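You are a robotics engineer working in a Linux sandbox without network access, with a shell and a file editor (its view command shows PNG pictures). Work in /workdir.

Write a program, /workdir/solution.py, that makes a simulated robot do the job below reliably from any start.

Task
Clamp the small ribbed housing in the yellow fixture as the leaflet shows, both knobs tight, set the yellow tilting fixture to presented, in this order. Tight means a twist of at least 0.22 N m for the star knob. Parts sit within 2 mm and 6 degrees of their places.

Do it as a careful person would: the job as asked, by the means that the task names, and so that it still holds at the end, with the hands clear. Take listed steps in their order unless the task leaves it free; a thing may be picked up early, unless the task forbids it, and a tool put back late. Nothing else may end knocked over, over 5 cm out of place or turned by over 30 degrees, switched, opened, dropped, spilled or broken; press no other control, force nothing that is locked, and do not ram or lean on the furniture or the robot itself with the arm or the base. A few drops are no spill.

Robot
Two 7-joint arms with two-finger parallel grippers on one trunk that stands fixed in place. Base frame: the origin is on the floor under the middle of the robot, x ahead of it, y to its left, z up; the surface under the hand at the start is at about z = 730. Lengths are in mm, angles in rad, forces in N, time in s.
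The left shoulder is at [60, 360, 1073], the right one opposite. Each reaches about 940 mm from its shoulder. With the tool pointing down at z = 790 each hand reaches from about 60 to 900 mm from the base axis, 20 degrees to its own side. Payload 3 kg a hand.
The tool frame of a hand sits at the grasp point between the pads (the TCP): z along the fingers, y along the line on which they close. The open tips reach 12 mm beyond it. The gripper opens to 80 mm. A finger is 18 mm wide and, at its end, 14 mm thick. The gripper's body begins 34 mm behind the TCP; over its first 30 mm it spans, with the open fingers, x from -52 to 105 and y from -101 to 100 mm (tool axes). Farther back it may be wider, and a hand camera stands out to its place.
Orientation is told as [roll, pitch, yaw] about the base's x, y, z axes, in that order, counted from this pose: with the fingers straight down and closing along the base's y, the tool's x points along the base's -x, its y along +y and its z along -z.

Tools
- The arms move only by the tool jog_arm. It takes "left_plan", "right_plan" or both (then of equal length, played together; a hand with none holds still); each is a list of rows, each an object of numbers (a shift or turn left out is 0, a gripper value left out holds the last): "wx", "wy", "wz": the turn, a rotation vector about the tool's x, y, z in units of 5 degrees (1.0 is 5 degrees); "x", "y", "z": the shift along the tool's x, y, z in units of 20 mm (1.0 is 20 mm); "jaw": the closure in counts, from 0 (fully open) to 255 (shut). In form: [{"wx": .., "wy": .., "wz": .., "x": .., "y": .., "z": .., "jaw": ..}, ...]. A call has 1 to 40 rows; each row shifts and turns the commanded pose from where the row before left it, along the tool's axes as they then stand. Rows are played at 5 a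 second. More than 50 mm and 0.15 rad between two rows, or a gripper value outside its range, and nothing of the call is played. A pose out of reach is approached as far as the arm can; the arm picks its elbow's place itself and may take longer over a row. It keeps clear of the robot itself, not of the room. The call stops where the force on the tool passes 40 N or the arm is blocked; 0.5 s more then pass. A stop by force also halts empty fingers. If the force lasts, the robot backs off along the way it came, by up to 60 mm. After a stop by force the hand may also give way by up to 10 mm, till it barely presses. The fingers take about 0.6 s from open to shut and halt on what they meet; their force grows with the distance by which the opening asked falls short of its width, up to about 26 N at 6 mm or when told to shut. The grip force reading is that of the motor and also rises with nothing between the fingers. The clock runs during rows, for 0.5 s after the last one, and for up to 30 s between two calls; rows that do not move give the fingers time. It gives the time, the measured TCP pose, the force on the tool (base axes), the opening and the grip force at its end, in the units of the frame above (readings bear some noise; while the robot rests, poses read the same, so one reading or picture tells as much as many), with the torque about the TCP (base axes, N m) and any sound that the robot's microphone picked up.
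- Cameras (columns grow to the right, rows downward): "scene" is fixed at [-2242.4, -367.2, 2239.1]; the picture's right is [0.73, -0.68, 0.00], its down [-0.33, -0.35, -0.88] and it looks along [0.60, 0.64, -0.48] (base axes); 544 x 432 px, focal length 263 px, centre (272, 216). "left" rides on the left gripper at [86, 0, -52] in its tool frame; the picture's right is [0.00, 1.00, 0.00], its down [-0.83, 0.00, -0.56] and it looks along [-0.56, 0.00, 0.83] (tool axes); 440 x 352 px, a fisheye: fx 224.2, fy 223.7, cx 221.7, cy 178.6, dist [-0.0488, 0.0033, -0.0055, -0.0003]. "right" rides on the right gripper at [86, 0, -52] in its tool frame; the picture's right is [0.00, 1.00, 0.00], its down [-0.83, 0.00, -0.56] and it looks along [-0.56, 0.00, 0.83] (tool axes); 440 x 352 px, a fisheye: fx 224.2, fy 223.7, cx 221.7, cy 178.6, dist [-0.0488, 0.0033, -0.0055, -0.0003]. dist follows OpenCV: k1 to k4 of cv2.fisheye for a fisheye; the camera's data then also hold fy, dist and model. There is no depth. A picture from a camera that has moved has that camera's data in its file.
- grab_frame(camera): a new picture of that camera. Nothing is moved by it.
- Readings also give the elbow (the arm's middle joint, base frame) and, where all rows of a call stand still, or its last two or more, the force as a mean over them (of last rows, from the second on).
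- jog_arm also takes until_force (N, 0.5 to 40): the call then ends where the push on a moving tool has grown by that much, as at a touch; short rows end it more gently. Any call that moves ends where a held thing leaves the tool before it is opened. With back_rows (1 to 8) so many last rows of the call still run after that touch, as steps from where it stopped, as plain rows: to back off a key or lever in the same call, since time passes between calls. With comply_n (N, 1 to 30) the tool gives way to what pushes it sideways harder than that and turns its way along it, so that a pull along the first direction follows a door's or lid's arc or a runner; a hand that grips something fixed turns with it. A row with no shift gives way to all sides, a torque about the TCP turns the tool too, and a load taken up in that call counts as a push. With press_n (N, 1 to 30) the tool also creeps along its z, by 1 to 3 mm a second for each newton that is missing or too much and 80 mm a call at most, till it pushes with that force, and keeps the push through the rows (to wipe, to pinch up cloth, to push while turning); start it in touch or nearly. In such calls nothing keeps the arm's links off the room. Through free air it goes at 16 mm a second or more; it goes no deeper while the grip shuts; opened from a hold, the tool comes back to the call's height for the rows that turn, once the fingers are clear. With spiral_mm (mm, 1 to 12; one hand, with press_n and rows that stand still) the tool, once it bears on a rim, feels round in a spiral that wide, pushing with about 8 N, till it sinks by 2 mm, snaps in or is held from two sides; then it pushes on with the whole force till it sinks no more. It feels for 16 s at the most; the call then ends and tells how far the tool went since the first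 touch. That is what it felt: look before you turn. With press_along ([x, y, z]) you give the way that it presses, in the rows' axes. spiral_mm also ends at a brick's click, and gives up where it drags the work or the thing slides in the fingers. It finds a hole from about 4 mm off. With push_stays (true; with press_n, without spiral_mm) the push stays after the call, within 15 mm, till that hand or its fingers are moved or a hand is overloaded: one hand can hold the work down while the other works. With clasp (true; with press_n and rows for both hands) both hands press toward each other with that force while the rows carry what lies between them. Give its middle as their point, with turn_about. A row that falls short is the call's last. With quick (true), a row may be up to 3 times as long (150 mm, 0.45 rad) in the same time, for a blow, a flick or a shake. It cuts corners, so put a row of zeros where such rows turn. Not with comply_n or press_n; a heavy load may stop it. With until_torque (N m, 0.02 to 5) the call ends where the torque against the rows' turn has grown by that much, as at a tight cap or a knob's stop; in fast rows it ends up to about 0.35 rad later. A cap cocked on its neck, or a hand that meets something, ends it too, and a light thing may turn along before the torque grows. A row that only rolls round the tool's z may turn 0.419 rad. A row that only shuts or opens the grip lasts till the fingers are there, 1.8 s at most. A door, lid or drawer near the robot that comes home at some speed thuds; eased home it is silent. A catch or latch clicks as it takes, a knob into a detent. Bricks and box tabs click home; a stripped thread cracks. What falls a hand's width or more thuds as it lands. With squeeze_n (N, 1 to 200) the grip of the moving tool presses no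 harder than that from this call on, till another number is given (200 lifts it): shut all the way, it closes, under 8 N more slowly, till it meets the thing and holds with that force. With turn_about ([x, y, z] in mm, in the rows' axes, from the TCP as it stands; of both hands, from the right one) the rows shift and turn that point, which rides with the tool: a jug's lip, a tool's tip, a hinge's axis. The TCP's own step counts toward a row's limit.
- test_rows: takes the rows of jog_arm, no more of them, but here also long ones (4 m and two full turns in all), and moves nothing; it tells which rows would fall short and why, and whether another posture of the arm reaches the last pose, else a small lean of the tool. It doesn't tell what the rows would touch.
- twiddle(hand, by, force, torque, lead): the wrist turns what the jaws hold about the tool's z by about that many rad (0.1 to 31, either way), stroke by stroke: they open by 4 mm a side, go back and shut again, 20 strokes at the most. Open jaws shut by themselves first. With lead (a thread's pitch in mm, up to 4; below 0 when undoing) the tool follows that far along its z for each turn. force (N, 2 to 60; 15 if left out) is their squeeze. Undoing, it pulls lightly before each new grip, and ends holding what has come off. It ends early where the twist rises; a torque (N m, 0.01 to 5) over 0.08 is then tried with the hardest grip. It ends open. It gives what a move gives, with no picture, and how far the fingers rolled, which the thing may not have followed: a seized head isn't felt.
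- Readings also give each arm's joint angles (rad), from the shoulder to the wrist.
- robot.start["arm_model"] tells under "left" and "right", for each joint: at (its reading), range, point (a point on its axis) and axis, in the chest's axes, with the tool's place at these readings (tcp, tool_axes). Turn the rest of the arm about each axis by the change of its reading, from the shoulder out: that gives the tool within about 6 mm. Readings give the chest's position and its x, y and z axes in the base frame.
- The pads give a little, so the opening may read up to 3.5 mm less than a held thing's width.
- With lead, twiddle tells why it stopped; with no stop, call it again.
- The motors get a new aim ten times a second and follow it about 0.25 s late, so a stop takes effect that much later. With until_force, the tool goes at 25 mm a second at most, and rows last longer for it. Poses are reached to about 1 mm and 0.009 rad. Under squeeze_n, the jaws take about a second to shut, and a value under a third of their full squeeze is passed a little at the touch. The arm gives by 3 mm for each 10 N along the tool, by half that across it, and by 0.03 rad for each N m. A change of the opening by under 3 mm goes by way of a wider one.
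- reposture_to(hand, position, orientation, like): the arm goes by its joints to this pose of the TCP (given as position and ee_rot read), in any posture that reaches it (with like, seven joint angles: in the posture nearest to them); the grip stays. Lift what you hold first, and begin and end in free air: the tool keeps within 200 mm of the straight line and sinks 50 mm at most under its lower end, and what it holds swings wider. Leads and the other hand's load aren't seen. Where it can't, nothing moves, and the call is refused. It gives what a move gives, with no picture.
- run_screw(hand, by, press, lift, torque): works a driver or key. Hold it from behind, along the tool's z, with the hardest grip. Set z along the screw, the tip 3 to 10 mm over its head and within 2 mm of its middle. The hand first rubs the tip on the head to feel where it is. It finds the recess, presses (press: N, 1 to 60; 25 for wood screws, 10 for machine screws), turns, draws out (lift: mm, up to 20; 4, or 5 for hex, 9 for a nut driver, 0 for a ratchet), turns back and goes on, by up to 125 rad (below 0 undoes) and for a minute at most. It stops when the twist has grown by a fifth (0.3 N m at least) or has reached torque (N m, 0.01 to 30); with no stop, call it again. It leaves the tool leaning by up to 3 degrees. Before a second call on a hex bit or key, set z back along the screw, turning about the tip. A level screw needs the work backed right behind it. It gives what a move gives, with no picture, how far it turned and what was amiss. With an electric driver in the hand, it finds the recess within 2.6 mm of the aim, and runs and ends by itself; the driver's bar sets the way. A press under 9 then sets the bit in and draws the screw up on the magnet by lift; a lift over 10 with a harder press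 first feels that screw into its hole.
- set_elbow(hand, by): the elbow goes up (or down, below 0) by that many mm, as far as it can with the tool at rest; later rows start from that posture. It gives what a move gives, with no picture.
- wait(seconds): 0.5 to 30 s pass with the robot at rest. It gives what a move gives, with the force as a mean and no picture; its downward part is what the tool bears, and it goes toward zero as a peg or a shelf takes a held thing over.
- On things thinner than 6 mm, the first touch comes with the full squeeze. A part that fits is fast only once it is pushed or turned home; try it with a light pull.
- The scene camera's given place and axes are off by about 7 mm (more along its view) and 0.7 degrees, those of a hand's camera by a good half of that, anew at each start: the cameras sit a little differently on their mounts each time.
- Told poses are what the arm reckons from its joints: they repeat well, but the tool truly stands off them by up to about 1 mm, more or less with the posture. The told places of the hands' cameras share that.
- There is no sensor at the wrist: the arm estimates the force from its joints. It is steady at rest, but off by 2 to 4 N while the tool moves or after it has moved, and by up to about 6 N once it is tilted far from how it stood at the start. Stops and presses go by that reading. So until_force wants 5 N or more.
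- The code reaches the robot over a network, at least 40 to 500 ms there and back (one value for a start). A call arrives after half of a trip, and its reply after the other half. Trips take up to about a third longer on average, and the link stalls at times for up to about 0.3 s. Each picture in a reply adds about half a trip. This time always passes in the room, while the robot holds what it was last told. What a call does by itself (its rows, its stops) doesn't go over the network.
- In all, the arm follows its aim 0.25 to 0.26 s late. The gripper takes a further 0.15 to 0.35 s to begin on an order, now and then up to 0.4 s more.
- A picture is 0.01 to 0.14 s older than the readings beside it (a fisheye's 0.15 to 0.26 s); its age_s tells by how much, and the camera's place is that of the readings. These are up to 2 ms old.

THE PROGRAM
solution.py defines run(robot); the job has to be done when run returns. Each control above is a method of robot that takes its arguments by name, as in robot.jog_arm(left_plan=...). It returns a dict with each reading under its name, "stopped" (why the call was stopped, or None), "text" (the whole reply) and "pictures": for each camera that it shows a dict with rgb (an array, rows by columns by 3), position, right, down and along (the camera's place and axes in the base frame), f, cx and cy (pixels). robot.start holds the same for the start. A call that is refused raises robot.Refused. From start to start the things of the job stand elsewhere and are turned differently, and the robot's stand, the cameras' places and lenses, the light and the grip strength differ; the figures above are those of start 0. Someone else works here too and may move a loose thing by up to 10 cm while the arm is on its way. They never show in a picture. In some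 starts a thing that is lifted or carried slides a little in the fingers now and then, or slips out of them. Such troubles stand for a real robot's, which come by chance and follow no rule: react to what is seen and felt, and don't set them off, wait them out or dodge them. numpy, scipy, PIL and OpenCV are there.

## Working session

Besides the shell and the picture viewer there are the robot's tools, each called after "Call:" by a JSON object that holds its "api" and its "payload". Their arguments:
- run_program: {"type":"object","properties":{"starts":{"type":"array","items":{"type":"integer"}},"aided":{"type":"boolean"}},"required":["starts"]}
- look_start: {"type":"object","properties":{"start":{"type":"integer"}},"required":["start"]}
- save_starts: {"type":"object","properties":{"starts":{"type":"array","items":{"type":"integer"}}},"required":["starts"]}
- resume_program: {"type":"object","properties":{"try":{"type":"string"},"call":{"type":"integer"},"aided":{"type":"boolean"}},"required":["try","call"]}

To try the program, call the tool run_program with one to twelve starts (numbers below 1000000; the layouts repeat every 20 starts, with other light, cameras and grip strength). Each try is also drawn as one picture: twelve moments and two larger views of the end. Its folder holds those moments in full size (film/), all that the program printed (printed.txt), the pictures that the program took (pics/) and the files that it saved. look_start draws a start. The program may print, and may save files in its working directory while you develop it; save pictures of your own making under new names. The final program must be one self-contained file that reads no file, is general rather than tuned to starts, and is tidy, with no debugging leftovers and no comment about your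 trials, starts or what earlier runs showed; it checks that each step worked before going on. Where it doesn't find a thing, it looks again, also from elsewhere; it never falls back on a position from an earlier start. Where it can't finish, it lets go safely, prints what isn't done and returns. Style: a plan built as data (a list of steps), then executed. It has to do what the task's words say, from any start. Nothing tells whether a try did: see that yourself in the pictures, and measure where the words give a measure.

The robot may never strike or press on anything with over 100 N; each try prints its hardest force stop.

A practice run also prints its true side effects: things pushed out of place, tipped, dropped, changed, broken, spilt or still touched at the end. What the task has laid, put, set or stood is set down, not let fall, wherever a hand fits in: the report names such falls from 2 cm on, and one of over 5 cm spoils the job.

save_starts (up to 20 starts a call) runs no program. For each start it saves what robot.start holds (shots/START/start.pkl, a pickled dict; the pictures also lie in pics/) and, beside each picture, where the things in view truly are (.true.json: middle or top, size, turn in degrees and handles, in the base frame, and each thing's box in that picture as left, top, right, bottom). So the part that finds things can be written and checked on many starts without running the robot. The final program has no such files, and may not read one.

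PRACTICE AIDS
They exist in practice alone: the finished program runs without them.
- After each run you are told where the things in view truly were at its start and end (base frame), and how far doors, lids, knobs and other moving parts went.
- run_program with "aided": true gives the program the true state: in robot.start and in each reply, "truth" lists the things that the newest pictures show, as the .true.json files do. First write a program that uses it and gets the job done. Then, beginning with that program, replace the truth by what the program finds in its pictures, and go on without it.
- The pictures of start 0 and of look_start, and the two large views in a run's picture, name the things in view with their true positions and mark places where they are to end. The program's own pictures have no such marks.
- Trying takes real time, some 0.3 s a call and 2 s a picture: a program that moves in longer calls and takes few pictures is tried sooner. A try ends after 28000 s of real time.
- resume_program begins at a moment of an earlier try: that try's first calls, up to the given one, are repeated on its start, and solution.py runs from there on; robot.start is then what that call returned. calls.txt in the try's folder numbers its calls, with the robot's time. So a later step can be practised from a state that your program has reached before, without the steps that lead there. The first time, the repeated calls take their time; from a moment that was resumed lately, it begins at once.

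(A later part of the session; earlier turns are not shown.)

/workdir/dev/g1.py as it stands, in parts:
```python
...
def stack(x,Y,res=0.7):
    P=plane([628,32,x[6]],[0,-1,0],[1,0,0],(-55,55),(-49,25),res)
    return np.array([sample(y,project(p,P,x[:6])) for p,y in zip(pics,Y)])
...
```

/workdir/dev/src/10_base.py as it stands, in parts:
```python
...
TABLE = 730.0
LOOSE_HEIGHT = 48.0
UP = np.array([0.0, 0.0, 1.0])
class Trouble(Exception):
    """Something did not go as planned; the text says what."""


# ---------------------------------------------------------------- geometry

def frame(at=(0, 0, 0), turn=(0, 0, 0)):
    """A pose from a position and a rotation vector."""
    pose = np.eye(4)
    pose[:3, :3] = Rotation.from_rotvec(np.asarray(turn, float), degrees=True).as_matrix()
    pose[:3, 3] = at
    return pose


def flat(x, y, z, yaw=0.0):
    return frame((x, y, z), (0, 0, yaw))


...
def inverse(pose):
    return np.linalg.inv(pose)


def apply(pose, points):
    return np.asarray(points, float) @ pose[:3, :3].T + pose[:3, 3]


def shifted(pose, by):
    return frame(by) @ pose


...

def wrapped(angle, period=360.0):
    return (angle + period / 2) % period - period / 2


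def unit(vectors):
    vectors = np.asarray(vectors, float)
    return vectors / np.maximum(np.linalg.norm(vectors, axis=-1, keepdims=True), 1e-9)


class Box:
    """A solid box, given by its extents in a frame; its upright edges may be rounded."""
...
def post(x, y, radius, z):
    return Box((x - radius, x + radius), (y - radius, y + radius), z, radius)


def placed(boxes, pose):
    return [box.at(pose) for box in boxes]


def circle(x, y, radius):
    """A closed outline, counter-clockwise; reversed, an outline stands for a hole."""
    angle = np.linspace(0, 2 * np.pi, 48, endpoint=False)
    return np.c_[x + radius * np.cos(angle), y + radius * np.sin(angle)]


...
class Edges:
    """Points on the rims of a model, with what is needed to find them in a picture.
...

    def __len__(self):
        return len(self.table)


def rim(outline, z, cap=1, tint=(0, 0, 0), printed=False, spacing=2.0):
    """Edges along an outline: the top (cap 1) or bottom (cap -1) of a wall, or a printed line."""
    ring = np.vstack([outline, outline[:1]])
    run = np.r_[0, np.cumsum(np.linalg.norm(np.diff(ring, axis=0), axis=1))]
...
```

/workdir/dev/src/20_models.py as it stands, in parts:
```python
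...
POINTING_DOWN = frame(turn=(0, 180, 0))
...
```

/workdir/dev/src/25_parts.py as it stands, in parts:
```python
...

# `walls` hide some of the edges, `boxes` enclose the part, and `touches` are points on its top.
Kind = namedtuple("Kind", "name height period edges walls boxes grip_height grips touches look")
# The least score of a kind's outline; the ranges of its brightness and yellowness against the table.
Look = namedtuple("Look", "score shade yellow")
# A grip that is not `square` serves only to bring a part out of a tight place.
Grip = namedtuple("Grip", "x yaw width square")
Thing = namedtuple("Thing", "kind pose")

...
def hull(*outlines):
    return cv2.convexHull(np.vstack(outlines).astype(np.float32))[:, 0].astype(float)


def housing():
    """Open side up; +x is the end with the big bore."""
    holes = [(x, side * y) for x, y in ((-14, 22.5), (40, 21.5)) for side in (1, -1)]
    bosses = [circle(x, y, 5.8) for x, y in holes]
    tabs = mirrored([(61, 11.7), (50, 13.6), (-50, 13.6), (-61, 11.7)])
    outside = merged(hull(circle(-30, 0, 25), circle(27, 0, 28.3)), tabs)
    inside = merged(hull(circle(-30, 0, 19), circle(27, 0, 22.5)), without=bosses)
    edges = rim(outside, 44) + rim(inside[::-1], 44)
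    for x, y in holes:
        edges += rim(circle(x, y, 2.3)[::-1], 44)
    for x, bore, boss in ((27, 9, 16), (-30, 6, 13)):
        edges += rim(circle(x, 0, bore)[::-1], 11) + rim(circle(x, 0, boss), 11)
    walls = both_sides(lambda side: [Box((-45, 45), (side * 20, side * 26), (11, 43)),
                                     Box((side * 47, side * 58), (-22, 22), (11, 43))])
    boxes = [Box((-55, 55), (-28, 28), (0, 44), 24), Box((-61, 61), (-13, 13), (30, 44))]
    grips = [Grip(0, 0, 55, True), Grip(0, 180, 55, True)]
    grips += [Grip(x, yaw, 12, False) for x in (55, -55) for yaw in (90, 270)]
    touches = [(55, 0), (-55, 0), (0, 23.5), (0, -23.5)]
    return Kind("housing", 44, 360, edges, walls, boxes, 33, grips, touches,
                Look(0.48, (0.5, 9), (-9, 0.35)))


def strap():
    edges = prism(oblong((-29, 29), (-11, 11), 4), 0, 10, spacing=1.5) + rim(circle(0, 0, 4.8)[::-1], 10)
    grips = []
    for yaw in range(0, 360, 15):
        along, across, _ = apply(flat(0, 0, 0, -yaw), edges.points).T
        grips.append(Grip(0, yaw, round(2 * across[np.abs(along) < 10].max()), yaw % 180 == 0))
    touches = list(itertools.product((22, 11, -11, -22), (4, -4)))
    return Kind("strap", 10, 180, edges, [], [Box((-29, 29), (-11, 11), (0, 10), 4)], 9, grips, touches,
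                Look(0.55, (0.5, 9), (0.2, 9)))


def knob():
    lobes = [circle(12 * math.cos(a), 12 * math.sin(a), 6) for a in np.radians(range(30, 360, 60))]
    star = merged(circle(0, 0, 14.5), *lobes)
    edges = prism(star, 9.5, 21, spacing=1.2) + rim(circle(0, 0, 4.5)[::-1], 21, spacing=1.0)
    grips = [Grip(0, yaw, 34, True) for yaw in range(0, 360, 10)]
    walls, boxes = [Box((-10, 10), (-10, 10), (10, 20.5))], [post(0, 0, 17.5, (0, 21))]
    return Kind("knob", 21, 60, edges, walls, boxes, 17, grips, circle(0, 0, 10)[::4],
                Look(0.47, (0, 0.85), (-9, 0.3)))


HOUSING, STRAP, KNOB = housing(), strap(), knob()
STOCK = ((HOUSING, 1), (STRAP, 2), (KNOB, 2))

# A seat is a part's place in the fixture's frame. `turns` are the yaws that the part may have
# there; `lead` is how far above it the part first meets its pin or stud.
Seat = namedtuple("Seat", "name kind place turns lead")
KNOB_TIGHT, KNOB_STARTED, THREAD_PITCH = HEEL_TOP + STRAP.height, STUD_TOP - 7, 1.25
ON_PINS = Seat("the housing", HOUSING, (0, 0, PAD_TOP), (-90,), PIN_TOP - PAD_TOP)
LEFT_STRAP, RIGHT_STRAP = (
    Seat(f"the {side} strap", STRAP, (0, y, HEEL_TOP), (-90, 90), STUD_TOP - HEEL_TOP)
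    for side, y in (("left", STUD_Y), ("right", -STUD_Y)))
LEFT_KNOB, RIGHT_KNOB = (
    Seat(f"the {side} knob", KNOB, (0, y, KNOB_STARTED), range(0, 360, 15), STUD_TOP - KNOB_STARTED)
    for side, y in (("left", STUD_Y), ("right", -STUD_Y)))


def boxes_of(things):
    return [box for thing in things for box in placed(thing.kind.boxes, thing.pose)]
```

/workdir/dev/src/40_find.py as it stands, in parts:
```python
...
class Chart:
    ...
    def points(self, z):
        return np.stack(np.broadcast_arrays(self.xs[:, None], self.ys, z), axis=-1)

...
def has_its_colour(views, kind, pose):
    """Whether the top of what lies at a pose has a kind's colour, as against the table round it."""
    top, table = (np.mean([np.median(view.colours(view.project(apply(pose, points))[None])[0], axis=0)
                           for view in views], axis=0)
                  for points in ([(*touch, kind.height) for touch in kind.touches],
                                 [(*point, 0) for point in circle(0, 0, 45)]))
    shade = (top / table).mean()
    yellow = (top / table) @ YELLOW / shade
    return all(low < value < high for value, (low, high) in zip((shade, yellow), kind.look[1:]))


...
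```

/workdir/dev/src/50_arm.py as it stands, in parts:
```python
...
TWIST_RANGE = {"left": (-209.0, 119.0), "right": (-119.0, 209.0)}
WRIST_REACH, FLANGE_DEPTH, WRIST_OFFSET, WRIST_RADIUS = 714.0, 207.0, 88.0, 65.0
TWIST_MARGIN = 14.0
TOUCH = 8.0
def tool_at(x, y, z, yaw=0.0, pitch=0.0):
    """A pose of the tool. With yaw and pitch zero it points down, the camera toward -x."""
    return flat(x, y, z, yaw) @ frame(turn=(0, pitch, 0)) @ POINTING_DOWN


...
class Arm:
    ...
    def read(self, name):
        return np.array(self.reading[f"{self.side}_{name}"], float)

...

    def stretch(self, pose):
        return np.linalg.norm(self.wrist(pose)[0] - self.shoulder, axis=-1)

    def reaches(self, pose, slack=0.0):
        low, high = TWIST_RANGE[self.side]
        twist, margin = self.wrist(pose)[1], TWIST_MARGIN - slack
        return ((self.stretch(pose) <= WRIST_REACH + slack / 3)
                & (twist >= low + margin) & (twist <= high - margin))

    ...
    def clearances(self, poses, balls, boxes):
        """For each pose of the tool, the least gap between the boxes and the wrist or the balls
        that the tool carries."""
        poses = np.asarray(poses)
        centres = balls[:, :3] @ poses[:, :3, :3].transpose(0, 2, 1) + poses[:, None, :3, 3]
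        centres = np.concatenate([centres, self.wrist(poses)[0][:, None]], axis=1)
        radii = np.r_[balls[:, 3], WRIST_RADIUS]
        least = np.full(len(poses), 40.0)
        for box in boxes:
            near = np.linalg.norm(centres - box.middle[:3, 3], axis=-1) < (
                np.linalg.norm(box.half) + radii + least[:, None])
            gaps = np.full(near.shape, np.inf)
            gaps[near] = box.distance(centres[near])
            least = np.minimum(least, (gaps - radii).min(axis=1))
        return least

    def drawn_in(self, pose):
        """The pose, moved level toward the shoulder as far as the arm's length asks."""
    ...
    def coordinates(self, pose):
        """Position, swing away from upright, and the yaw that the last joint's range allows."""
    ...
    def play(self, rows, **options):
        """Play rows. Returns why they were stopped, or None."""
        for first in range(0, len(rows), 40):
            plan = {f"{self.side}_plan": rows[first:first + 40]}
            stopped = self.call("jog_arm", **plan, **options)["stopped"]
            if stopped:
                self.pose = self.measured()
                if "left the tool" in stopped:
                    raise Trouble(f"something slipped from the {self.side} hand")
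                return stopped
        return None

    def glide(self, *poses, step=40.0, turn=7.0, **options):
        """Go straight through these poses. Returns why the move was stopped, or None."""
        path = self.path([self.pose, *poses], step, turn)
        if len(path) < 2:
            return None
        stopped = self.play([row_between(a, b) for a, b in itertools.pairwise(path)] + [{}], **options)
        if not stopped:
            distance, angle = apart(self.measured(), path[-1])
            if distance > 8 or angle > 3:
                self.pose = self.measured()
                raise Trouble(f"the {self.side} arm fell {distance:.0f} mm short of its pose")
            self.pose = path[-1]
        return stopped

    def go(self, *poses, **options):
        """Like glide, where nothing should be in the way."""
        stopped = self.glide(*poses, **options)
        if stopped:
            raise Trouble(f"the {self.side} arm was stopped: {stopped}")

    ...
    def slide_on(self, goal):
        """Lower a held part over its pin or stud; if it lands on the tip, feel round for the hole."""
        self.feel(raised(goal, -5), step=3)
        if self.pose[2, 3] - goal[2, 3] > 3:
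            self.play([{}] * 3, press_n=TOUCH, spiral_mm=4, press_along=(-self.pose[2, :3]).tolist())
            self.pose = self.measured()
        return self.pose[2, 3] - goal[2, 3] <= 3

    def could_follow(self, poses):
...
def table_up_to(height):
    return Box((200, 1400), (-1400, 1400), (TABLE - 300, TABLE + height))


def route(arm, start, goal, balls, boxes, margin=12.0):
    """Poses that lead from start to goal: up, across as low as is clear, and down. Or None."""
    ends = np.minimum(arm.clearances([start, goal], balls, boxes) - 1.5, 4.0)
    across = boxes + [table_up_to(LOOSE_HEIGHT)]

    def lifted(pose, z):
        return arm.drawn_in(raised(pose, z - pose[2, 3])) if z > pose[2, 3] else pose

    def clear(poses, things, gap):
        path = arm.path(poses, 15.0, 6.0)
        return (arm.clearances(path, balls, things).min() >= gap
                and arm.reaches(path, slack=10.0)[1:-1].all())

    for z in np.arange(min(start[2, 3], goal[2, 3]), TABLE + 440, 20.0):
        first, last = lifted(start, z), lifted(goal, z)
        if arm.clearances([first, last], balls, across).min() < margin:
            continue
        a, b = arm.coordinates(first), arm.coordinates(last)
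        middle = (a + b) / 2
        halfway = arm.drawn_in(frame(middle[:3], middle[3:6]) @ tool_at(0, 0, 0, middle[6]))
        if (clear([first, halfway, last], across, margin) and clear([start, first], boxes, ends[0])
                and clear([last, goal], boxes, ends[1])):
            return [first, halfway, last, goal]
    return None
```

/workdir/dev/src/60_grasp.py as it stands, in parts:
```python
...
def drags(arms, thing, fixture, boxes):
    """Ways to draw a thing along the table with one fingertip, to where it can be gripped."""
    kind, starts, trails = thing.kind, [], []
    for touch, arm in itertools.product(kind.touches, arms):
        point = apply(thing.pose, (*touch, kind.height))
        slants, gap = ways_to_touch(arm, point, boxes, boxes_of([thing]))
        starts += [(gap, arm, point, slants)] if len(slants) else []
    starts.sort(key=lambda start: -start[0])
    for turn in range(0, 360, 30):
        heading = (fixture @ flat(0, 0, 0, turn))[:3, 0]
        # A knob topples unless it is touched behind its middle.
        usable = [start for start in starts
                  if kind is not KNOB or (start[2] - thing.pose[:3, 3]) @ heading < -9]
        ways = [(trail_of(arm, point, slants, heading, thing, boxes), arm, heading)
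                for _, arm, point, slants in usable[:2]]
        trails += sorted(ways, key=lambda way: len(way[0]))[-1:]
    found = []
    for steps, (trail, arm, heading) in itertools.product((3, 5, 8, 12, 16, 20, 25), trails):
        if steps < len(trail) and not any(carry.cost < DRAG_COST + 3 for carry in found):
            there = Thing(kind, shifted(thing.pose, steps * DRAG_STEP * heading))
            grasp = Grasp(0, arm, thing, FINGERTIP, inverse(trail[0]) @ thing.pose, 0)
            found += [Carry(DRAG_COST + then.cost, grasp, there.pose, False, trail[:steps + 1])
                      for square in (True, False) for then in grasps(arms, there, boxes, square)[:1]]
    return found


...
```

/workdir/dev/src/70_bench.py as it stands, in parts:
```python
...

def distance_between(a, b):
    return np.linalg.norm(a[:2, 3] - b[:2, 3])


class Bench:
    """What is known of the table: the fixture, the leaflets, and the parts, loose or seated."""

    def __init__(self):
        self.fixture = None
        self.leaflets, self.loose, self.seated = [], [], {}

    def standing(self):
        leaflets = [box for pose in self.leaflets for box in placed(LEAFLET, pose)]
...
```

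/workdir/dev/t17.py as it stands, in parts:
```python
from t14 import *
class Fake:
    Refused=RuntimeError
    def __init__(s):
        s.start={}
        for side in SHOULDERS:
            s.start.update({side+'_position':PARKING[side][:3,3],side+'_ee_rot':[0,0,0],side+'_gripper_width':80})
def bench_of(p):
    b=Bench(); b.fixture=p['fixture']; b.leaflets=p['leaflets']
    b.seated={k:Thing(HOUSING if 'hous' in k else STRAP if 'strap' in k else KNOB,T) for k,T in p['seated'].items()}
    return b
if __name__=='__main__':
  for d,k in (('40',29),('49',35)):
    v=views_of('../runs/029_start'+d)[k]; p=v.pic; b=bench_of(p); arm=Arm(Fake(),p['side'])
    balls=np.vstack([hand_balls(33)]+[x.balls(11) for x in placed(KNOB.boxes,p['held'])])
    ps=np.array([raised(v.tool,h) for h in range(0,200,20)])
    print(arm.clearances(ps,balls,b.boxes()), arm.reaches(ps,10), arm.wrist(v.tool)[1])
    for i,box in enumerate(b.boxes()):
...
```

```bash
cd /workdir/dev; cp -r src src_v1; cat > ed.py <<'EOF'
def sub(f,a,b,c=1):
    f='/workdir/dev/'+f; s=open(f).read(); assert a in s,(f,a); open(f,'w').write(s.replace(a,b,c))
def cut(f,a,b,new):
    f='/workdir/dev/'+f; s=open(f).read(); i=s.index(a); j=s.index(b,i) if b else len(s); open(f,'w').write(s[:i]+new+s[j:])
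EOF
python - <<'EOF'
from ed import *
# ---- arm: forearm model, router
sub('src/50_arm.py',"WRIST_REACH, FLANGE_DEPTH, WRIST_OFFSET, WRIST_RADIUS = 714.0, 207.0, 88.0, 65.0\n",
"""WRIST_REACH, FLANGE_DEPTH, WRIST_OFFSET = 714.0, 207.0, 88.0
UPPER_ARM, FOREARM, FOREARM_CRANK = 326.6, 392.8, 12.1
# Balls round the forearm: how far back from the wrist, how far toward the other arm, and radius.
FOREARM_BALLS = np.array([(0, 0, 65), (0, 85, 62), (75, 80, 55), (150, 55, 60), (220, 0, 70)])
""")
sub('src/50_arm.py',"    def stretch(self, pose):",'''    def forearm(self, poses):
        """The centres of the forearm's balls for poses of the tool, with the elbow up."""
        wrist, z = self.wrist(poses)[0], poses[:, :3, 2]
        for _ in range(2):
            span = np.linalg.norm(self.shoulder - wrist, axis=1, keepdims=True)
            line = (self.shoulder - wrist) / span
            cosine = (span ** 2 + FOREARM ** 2 - UPPER_ARM ** 2) / (2 * span * FOREARM)
            rise = np.arccos(np.clip(cosine, -1, 1)) + math.radians(FOREARM_CRANK)
            back = line * np.cos(rise) + unit(UP - line * line[:, 2:]) * np.sin(rise)
            across = unit(np.cross(back, z))
            wrist = poses[:, :3, 3] - FLANGE_DEPTH * z + WRIST_OFFSET * np.cross(z, across)
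        axes = np.stack([back, np.sign(self.shoulder[1]) * across], axis=1)
        return wrist[:, None] + FOREARM_BALLS[:, :2] @ axes

    def stretch(self, pose):''')
sub('src/50_arm.py',"between the boxes and the wrist or the balls","between the boxes and the forearm or the balls")
sub('src/50_arm.py',"self.wrist(poses)[0][:, None]], axis=1)","self.forearm(poses)], axis=1)")
sub('src/50_arm.py',"WRIST_RADIUS]","FOREARM_BALLS[:, 2]]")
cut('src/50_arm.py',"def route(arm",None,'''# Ways up from a pose: straight, or drifting to one side by so much for each mm of height.
ASCENTS = [UP] + [(*point, 1.0) for drift in (0.2, 0.5) for point in circle(0, 0, drift)[::6]]


def route(arm, start, goal, balls, boxes):
    """Poses that lead from start to goal: up, across as low as is clear, and down. Or None."""
    across = boxes + [table_up_to(LOOSE_HEIGHT)]

    def clear(poses, things, gap):
        path = arm.path(poses, 10.0, 5.0)
        return (arm.reaches(path, slack=10.0)[1:-1].all()
                and arm.clearances(path, balls, things).min() >= gap)

    def top_of(pose, z, ascents, margin):
        height = z - pose[2, 3]
        tops = [arm.drawn_in(shifted(pose, height * np.array(way))) for way in ascents] if height > 0 else [pose]
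        gap = min(arm.clearances([pose], balls, boxes)[0] - 18 / margin, margin / 3)
        free = itertools.compress(tops, arm.clearances(tops, balls, across) >= margin)
        return next((top for top in free if clear([pose, top], boxes, gap)), None)

    heights = np.arange(min(start[2, 3], goal[2, 3]), TABLE + 440, 20.0)
    for (ascents, margin), z in itertools.product(((ASCENTS[:1], 12), (ASCENTS, 12), (ASCENTS, 5)), heights):
        first, last = top_of(start, z, ascents, margin), top_of(goal, z, ascents, margin)
        if first is not None and last is not None:
            middle = (arm.coordinates(first) + arm.coordinates(last)) / 2
            halfway = arm.drawn_in(frame(middle[:3], middle[3:6]) @ tool_at(0, 0, 0, middle[6]))
            if clear([first, halfway, last], across, margin):
                return [first, halfway, last, goal]
    return None


''')
sub('src/50_arm.py','''                if "left the tool" in stopped:
                    raise Trouble(f"something slipped from the {self.side} hand")
''','''                if "left the tool" in stopped:
                    raise Trouble(f"something slipped from the {self.side} hand")
                if "blocked" in stopped:
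                    raise Blocked(f"the {self.side} arm was blocked")
''')
sub('src/10_base.py','''the text says what."""
''','''the text says what."""


class Blocked(Trouble):
    """An arm has met something where the way should have been free."""
''')
sub('src/50_arm.py','raise Trouble(f"the {self.side} arm was stopped: {stopped}")','raise Blocked(f"the {self.side} arm was stopped: {stopped}")')
sub('src/50_arm.py','raise Trouble(f"the {self.side} arm fell','raise Blocked(f"the {self.side} arm fell')
sub('src/50_arm.py',"        return self.pose[2, 3] - goal[2, 3] <= 3\n","        return self.pose[2, 3] - goal[2, 3] <= 3 and distance_between(self.pose, goal) < 4.5\n")
cut('src/70_bench.py',"def distance_between","class Bench","")
sub('src/10_base.py',"def wrapped(",'''def distance_between(a, b):
    """How far apart two poses are as seen from above."""
    return np.linalg.norm(a[:2, 3] - b[:2, 3])


def wrapped(''')
sub('src/10_base.py',"    def __len__(self):\n        return len(self.table)\n",'''    def __len__(self):
        return len(self.table)

    def at(self, pose):
        directions = [column @ pose[:3, :3].T for column in (self.along, self.cap, self.wall)]
        return Edges(np.hstack([apply(pose, self.points), *directions, self.tint]))
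''')
# ---- parts
cut('src/25_parts.py',"# `walls` hide","# The least score",'''# `walls` hide some of the edges, `boxes` enclose the part, and `touches` are points on its top.
# A part that has fallen over is a kind of its own, of the same name, with a `righting`.
Kind = namedtuple("Kind", "name height period edges walls boxes grip_height grips touches look righting",
                  defaults=[None])
# The part is set down turned about its y; the open hand then goes through the (y, z) shifts of `shove`.
Righting = namedtuple("Righting", "turn shove")
''')
sub('src/25_parts.py',"touches = [(55, 0), (-55, 0), (0, 23.5), (0, -23.5)]","touches = [(55, 0, 44), (-55, 0, 44), (0, 23.5, 44), (0, -23.5, 44)]")
sub('src/25_parts.py',"(22, 11, -11, -22), (4, -4)))","(22, 11, -11, -22), (4, -4), [10]))")
sub('src/25_parts.py',"    grips = [Grip(0, yaw, 34, True)","    edges += rim(circle(0, 0, 8.5), 0, -1, spacing=1.2) + rim(circle(0, 0, 4.5)[::-1], 0, -1, spacing=1.2)\n    grips = [Grip(0, yaw, 34, True)")
sub('src/25_parts.py',"    walls, boxes = [Box((-10, 10), (-10, 10), (10, 20.5))], [post(0, 0, 17.5, (0, 21))]\n    return Kind(\"knob\", 21, 60, edges, walls, boxes, 17, grips, circle(0, 0, 10)[::4],",
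"""    walls = [Box((-9, 9), (-9, 9), (10, 20.5)), Box((-5.5, 5.5), (-5.5, 5.5), (0.5, 10))]
    walls += placed([Box((-5, 5), (-15, 15), (10, 20.5))] * 1, flat(0, 0, 0, 0))
    touches = [(*point, 21) for point in circle(0, 0, 10)[::4]]
    return Kind("knob", 21, 60, edges, walls, [post(0, 0, 17.5, (0, 21))], 17, grips, touches,""")
cut('src/25_parts.py',"    walls = [Box((-9, 9), (-9, 9)","    touches = [(*point, 21)","""    walls = [Box((-13, 13), (-7, 7), (10, 20.5), pose=flat(0, 0, 0, yaw)) for yaw in (30, 90, 150)]
    walls += [Box((-5.5, 5.5), (-5.5, 5.5), (0.5, 10))]
""")
sub('src/25_parts.py',"STOCK = ((HOUSING, 1), (STRAP, 2), (KNOB, 2))\n",'''STOCK = ((HOUSING, 1), (STRAP, 2), (KNOB, 2))


def resting(kind, turn):
    """A part's pose when it is turned and then lowered on to the table, its grip over the origin."""
    x, y, _ = apply(turn, (0, 0, kind.grip_height))
    return frame((-x, -y, -apply(turn, kind.edges.points)[:, 2].min())) @ turn


def fallen(kind, turn, period, grip_height, grips, touches, righting):
    pose = resting(kind, turn)
    edges = kind.edges.at(pose)
    return Kind(kind.name, edges.points[:, 2].max(), period, edges, placed(kind.walls, pose),
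                placed(kind.boxes, pose), grip_height, grips, apply(pose, touches), kind.look, righting)


def fallen_kinds():
    """The other ways in which each part can come to rest."""
    def across(width, yaws=(0, 180)):
        return [Grip(0, yaw, width, True) for yaw in yaws]

    underside = rim(hull(circle(-30, 0, 25), circle(27, 0, 28.3)), 0, -1)
    underside += rim(circle(27, 0, 9)[::-1], 0, -1) + rim(circle(-30, 0, 6)[::-1], 0, -1)
    case = HOUSING._replace(edges=HOUSING.edges + underside, grip_height=22, walls=[
        *HOUSING.walls, Box((-45, 45), (-20, 20), (1, 10))])
    kinds = [fallen(case, frame(turn=(90, 0, 0)) @ flat(0, 0, 0, yaw + side * 3.3), 360, 47, across(44),
                    [(x, side * 26.6, 22) for x in (-20, 0, 20)], Righting(0, [(18, 0), (44, 14), (74, 15)]))
             for side, yaw in ((1, 0), (-1, 180))]
    kinds.append(fallen(STRAP._replace(grip_height=5), frame(turn=(90, 0, 0)), 180, 15, across(10),
                        [(x, 11, 5) for x in (-20, -10, 10, 20)], Righting(0, [(35, 8), (42, 12), (52, 12)])))
    for yaw in range(0, 60, 15):
        rolled, top = flat(0, 0, 0, yaw), KNOB.touches
        side = apply(inverse(rolled), [(-15.5, y, 15) for y in (-4, 0, 4)])
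        kinds.append(fallen(KNOB, frame(turn=(0, 41, 0)) @ rolled, 360, 17, across(34), top, Righting(-41, [])))
        kinds.append(fallen(KNOB, frame(turn=(0, 90, 0)) @ rolled, 360, 17, across(34), side, Righting(-70, [])))
    under = [(*point, 9.5) for point in circle(0, 0, 12)[4::8]]
    return kinds + [fallen(KNOB, POINTING_DOWN, 60, 9, across(34, range(0, 360, 60)), under, Righting(-74, []))]


FALLEN = fallen_kinds()
''')
sub('src/40_find.py',"for points in ([(*touch, kind.height) for touch in kind.touches],\n                                 [(*point, 0) for point in circle(0, 0, 45)]))","for points in (kind.touches, [(*point, 0) for point in circle(0, 0, 45)]))")
sub('src/60_grasp.py',"apply(thing.pose, (*touch, kind.height))","apply(thing.pose, touch)")
EOF
grep -h "fit_near part" ../runs/028*/log.txt ../runs/029*/log.txt | awk '{for(i=1;i<=NF;i++) if($i=="sup") print $(i+1)}' | sort -n | awk '{a[NR]=$1} END{print a[1],a[2],a[3],a[4],a[5],a[6],a[int(NR/2)],NR}'; cat layouts.py | head -30; python t17.py
```

```text
0.27 0.54 0.56 0.57 0.57 0.57 0.65 87
from dv import *
def fake_robot(): return types.SimpleNamespace(start=load('../shots/0/start.pkl'))
def layout(s):
    tr={}
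    for c in ('left','right','scene'):
        for x in json.load(open(f'../shots/{s}/pics/000_{c}.true.json'))['things']: tr[(x['name'],tuple(x['centre']))]=x
    F=flat(*[x for x in tr.values() if 'pivot' in x][0]['pivot'][:2],730)
    st=load(f'../shots/{s}/start.pkl'); arm=types.SimpleNamespace(mount=np.eye(4))
    views=[View(st['pictures'][h],arm,80) for h in ('left','right')]
    L=spot_leaflets(views,F)
    return F,L,[Thing(KINDS[x['name']],true_pose(x)) for x in tr.values() if x['name'] in KINDS]
if __name__=='__main__':
    out=[]
    for s in range(20):
        F,L,T=layout(s); out.append((F,L,[(t.kind.name,t.pose) for t in T])); print(s,[(np.round(l[:2,3]-F[:2,3]).tolist(),round(yaw_of(l))) for l in L],end=' | ')
    pickle.dump(out,open('layouts.pkl','wb'))
[10.64  4.95  3.04  8.29 23.91 40.   40.   40.   40.   40.  ] [ True  True  True  True  True  True  True  True  True  True] 59.12617613617931
17 ((-11, 11), (-11, 11), (71, 122)) [10.64  4.95  3.04  8.29 23.91 40.   40.   40.   40.   40.  ]
[ 6.3   2.69 10.23 14.64 18.39 21.6  25.26 36.66 40.   40.  ] [ True  True  True  True  True  True  True  True  True  True] 122.12714046254268
17 ((-11, 11), (-11, 11), (71, 122)) [ 6.3   2.69 10.23 14.64 18.39 21.6  25.26 36.66 40.   40.  ]
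```

```bash
cd /workdir/dev; ls; wc -l src/*; cat mk.sh; cat src/10_base.py src/20_models.py
```

```text
a.png
b.png
ba.py
c.png
c1.py
c2.py
c3.py
c4.py
c5.py
dv.py
e1.py
e2.py
e3.py
e4.py
e5.py
e6.py
ed.py
g1.py
g2.py
g3.py
geo.py
grp0.png
grp1.png
grp2.png
grp3.png
hooks.py
layouts.pkl
layouts.py
lib.py
mk.sh
mods.py
off6L.npy
show.py
src
src_v1
t1.py
t10.py
t11.py
t12.py
t13.py
t14.py
t15.py
t16.py
t17.py
t2.py
t3.py
t4.py
t5.py
t6.py
t7.py
t8.py
t9.py
x1.py
x2.py
  206 src/10_base.py
  109 src/20_models.py
  135 src/25_parts.py
  124 src/30_view.py
  218 src/40_find.py
  259 src/50_arm.py
  203 src/60_grasp.py
   56 src/70_bench.py
  354 src/80_job.py
   44 src/90_plan.py
 1708 total
#!/bin/bash
cd /workdir/dev; cat src/*.py "$@" > ../solution.py; python -m py_compile ../solution.py
"""Clamp the ribbed housing in the yellow tilting fixture, then tilt it to "presented".

The job is the list PLAN at the end of this file. Lengths are in mm and angles in
degrees; a pose is a 4x4 matrix in the base frame unless it is said otherwise.
"""
import functools
import itertools
import math
from collections import Counter, namedtuple

import cv2
import numpy as np
from scipy.spatial.transform import Rotation

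TABLE = 730.0
LOOSE_HEIGHT = 48.0
UP = np.array([0.0, 0.0, 1.0])


class Trouble(Exception):
    """Something did not go as planned; the text says what."""


class Blocked(Trouble):
    """An arm has met something where the way should have been free."""


# ---------------------------------------------------------------- geometry

def frame(at=(0, 0, 0), turn=(0, 0, 0)):
    """A pose from a position and a rotation vector."""
    pose = np.eye(4)
    pose[:3, :3] = Rotation.from_rotvec(np.asarray(turn, float), degrees=True).as_matrix()
    pose[:3, 3] = at
    return pose


def flat(x, y, z, yaw=0.0):
    return frame((x, y, z), (0, 0, yaw))


def nudge(six):
    return frame(six[:3], six[3:6])


def inverse(pose):
    return np.linalg.inv(pose)


def apply(pose, points):
    return np.asarray(points, float) @ pose[:3, :3].T + pose[:3, 3]


def shifted(pose, by):
    return frame(by) @ pose


def raised(pose, height):
    return shifted(pose, height * UP)


def turn_of(pose):
    return Rotation.from_matrix(pose[:3, :3]).as_rotvec(degrees=True)


def yaw_of(pose):
    return math.degrees(math.atan2(pose[1, 0] - pose[0, 1], pose[0, 0] + pose[1, 1]))


def lean_of(pose):
    return math.degrees(math.acos(np.clip(pose[2, 2], -1, 1)))


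def apart(a, b):
    """The distance and the angle between two poses."""
    step = inverse(a) @ b
    return np.linalg.norm(step[:3, 3]), np.linalg.norm(turn_of(step))


def distance_between(a, b):
    """How far apart two poses are as seen from above."""
    return np.linalg.norm(a[:2, 3] - b[:2, 3])


def wrapped(angle, period=360.0):
    return (angle + period / 2) % period - period / 2


def unit(vectors):
    vectors = np.asarray(vectors, float)
    return vectors / np.maximum(np.linalg.norm(vectors, axis=-1, keepdims=True), 1e-9)


class Box:
    """A solid box, given by its extents in a frame; its upright edges may be rounded."""

    def __init__(self, x, y, z, corner=0.0, pose=np.eye(4)):
        self.extents, self.corner, self.pose = (x, y, z), corner, pose
        low, high = np.sort(np.array([x, y, z], float)).T
        self.half = (high - low) / 2
        self.middle = pose @ frame((low + high) / 2)
        self.into = inverse(self.middle)

    def at(self, pose):
        return Box(*self.extents, self.corner, pose @ self.pose)

    def distance(self, points):
        out = np.abs(apply(self.into, points)) - self.half
        x, y = out[..., 0] + self.corner, out[..., 1] + self.corner
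        side = np.hypot(np.maximum(x, 0), np.maximum(y, 0)) + np.minimum(np.maximum(x, y), 0)
        side, top = side - self.corner, out[..., 2]
        return (np.hypot(np.maximum(side, 0), np.maximum(top, 0))
                + np.minimum(np.maximum(side, top), 0))

    def hides(self, eye, points, grown=0.0):
        """Which points the box hides from the eye."""
        start = apply(self.into, eye)
        ray = apply(self.into, points) - start + 1e-9
        half = self.half + grown
        a, b = (-half - start) / ray, (half - start) / ray
        enter, leave = np.minimum(a, b).max(-1), np.maximum(a, b).min(-1)
        return (enter < leave) & (enter < 1) & (leave > 0)

    def balls(self, radius):
        """Rows (x, y, z, radius) of balls that fill the box."""
        radius = min(radius, self.half.min())
        axes = [np.linspace(-room, room, 1 + math.ceil(room / (0.7 * radius)))
                for room in self.half - radius]
        centres = apply(self.middle, list(itertools.product(*axes)))
        return np.c_[centres, np.full(len(centres), radius)]


def post(x, y, radius, z):
    return Box((x - radius, x + radius), (y - radius, y + radius), z, radius)


def placed(boxes, pose):
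    return [box.at(pose) for box in boxes]


def circle(x, y, radius):
    """A closed outline, counter-clockwise; reversed, an outline stands for a hole."""
    angle = np.linspace(0, 2 * np.pi, 48, endpoint=False)
    return np.c_[x + radius * np.cos(angle), y + radius * np.sin(angle)]


def oblong(x, y, corner=0.01):
    ring = circle(0, 0, corner)
    quarters = [np.roll(ring, -12 * i, 0)[:13] for i in range(4)]
    xs, ys = (x[1] - corner, x[0] + corner), (y[1] - corner, y[0] + corner)
    centres = [(xs[0], ys[0]), (xs[1], ys[0]), (xs[1], ys[1]), (xs[0], ys[1])]
    return np.vstack([quarter + centre for quarter, centre in zip(quarters, centres)])


def mirrored(upper):
    """A closed outline from its half with y > 0, listed from +x to -x."""
    upper = np.asarray(upper, float)
    return np.vstack([upper, upper[::-1] * [1, -1]])


class Edges:
    """Points on the rims of a model, with what is needed to find them in a picture.

    `cap` and `wall` are the normals of the two faces that meet in a rim. `tint` is the colour
    that the inside of an outline has more of than its outside; zero stands for any change.
    """

    def __init__(self, table):
        self.table = table
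        self.points, self.along, self.cap, self.wall, self.tint = np.split(table, 5, axis=1)

    def __add__(self, other):
        return Edges(np.vstack([self.table, other.table]))

    def __getitem__(self, which):
        return Edges(self.table[which])

    def __len__(self):
        return len(self.table)

    def at(self, pose):
        directions = [column @ pose[:3, :3].T for column in (self.along, self.cap, self.wall)]
        return Edges(np.hstack([apply(pose, self.points), *directions, self.tint]))


def rim(outline, z, cap=1, tint=(0, 0, 0), printed=False, spacing=2.0):
    """Edges along an outline: the top (cap 1) or bottom (cap -1) of a wall, or a printed line."""
    ring = np.vstack([outline, outline[:1]])
    run = np.r_[0, np.cumsum(np.linalg.norm(np.diff(ring, axis=0), axis=1))]
    count = max(12, round(run[-1] / spacing))
    where = (np.arange(count) + 0.5) * run[-1] / count

    def at(lengths):
        xy = [np.interp(lengths % run[-1], run, column) for column in ring.T]
        return np.c_[xy[0], xy[1], np.full(count, z)]

    along = unit(at(where + 0.6) - at(where - 0.6))
    wall = np.cross(along, UP) * (not printed)
    return Edges(np.c_[at(where), along, np.tile(cap * UP, (count, 1)), wall,
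                       np.tile(tint, (count, 1))])


def prism(outline, bottom, top, **look):
    return rim(outline, top, 1, **look) + rim(outline, bottom, -1, **look)


# ---------------------------------------------------------------- the hand

POINTING_DOWN = frame(turn=(0, 180, 0))
CAMERA = frame((86.3, 0, -52.5), (0, -34.25, 0)) @ frame(turn=(0, 0, 90))
IMAGE_CIRCLE = 230.0
FAINT = 0.035
FULLY_OPEN = 80.0


def fingers(width):
    """The two fingers in the tool's frame."""
    inner = width / 2
    return [box for side in (1, -1) for box in (
        Box((-9, 9), (side * inner, side * (inner + 14)), (-6, 12)),
        Box((-10, 10), (side * (inner + 3), side * (inner + 22)), (-20, -6)),
        Box((-11, 11), (side * (inner + 3), side * (inner + 27)), (-36, -20)))]


def palm():
    return [Box((-17, 17), (-102, 102), (-66, -34)), Box((-32, 32), (-102, 102), (-100, -60))]


def body_balls():
    """Balls that fill the hand without its fingers, and the wrist."""
    block = Box((-53, -24), (-16, 16), (-83, -44))
    camera = [Box((72, 107), (-16, 16), (-82, -37)), Box((20, 90), (-12, 12), (-100, -60))]
    wrist = [(0, 0, -135, 47), (-39, 39, -132, 26), (0, 0, -175, 49), (0, 0, -215, 52)]
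    return np.vstack([box.balls(16) for box in palm() + camera] + [block.balls(9), wrist])


BODY_BALLS = body_balls()


@functools.cache
def hand_balls(width):
    return np.vstack([BODY_BALLS] + [box.balls(7) for box in fingers(width)])


# ---------------------------------------------------------------- the fixture
# Its frame lies on the table under the middle of the tilting axis; y runs along that axis.

YELLOW = np.array([0.6, 0.4, -1.0])
WHITE = np.array([1.0, 1.0, 1.0]) / 3
PLATE_TOP, PAD_TOP, PIN_TOP, HEEL_TOP, STUD_TOP = 56.0, 60.0, 75.0, 104.0, 128.0
STUD_Y = 80.0
LEVER = frame((0, -153, 68))
LEVER_REST, LEVER_TRAVEL, LEVER_GRIP = 20.0, 40.0, 106.0


def lever(angle):
    """The lever's frame, z along its rod, when the plate is tilted by this angle."""
    return LEVER @ frame(turn=(0, LEVER_REST - angle, 0))


def tilted(angle):
    """Where the plate, and all that it carries, goes when it is tilted by this angle."""
    return lever(angle) @ inverse(lever(0))


def both_sides(make):
    return [box for side in (1, -1) for box in make(side)]


PLATE = Box((-52, 52), (-120, 120), (46, PLATE_TOP))
ON_PLATE = [post(0, 30, 5.5, (PAD_TOP, PIN_TOP)), post(0, -27, 8.5, (PAD_TOP, PIN_TOP)),
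            Box((38, 51), (-22.5, 22.5), (PLATE_TOP, 66))] + both_sides(lambda side: [
                post(0, side * STUD_Y, 4.5, (PLATE_TOP, STUD_TOP)),
                Box((-18, 18), (side * 98, side * 120.5), (PLATE_TOP, 112)),
                Box((-11, 22), (-8, 8), (PLATE_TOP, 77), 5, flat(35, side * 65, 0, side * 53))])
STAND = [Box((-89, 65), (-166, 166), (0, 10)), Box((-16, 16), (-166, -133), (52, 84))] + both_sides(
    lambda side: [Box((-46, 46), (side * 122, side * 135), (9, 45)),
                  Box((-28, 28), (side * 122, side * 135), (45, 91))])
LEVER_PARTS = [post(0, 0, 6, (0, 72)), post(0, 0, 11, (71, 122))]


def plate_edges():
    bare = dict(tint=-YELLOW, spacing=2.0)
    edges = prism(oblong((-52, 52), (-120, 120)), 46.8, PLATE_TOP, tint=YELLOW, spacing=3.0)
    edges = edges[(edges.points[:, 0] < 50) | (np.abs(edges.points[:, 1]) > 88)]
    for x, y, radius in ((0, 30, 11.9), (0, -27, 14.9), (19, 0, 3.5), (-19, 0, 3.5)):
        edges += prism(circle(x, y, radius), PLATE_TOP - 0.3, PAD_TOP + 1, **bare)
    for x, y in itertools.product((38, -38), (110, -110)):
        edges += rim(circle(x, y, 3.9), PLATE_TOP + 0.7, printed=True, **bare)
    return edges + rim(oblong((-47.8, -39.7), (-19.5, 19.5)), PLATE_TOP + 0.2, printed=True, **bare)


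PLATE_EDGES = plate_edges()
LABEL_EDGES = rim(oblong((-84.2, -63.4), (-155.6, 155.6)), 10.4, printed=True, tint=WHITE, spacing=5.0)
FIXTURE_EDGES = PLATE_EDGES + LABEL_EDGES
FIXTURE_BLOCKERS = ([Box((-51, 51), (-119, 119), (48, PLATE_TOP - 1))] + ON_PLATE + STAND[1:]
                    + placed(LEVER_PARTS, lever(0)))


def fixture_boxes(pose):
    return placed([PLATE] + ON_PLATE + STAND + placed(LEVER_PARTS, lever(0)), pose)


# ---------------------------------------------------------------- the leaflets
# A leaflet stands as a tent; its frame lies under the middle of the foot of its printed face.

LEAFLET_HALF_WIDTH, LEAFLET_SLOPE = 210.0, 282.0
LEAFLET_FACE = frame(turn=(0, -70, 0))
LEAFLET_BACK = frame((188, 0, 0), (0, -110, 0))
LEAFLET_SIDES = (-LEAFLET_HALF_WIDTH, LEAFLET_HALF_WIDTH)
LEAFLET_EDGES = rim(oblong((0, LEAFLET_SLOPE), LEAFLET_SIDES), 0, printed=True, tint=WHITE, spacing=8.0)
LEAFLET = [Box((0, LEAFLET_SLOPE), LEAFLET_SIDES, (-3, 3), pose=LEAFLET_FACE),
           Box((0, LEAFLET_SLOPE), LEAFLET_SIDES, (-3, 3), pose=LEAFLET_BACK)]
```

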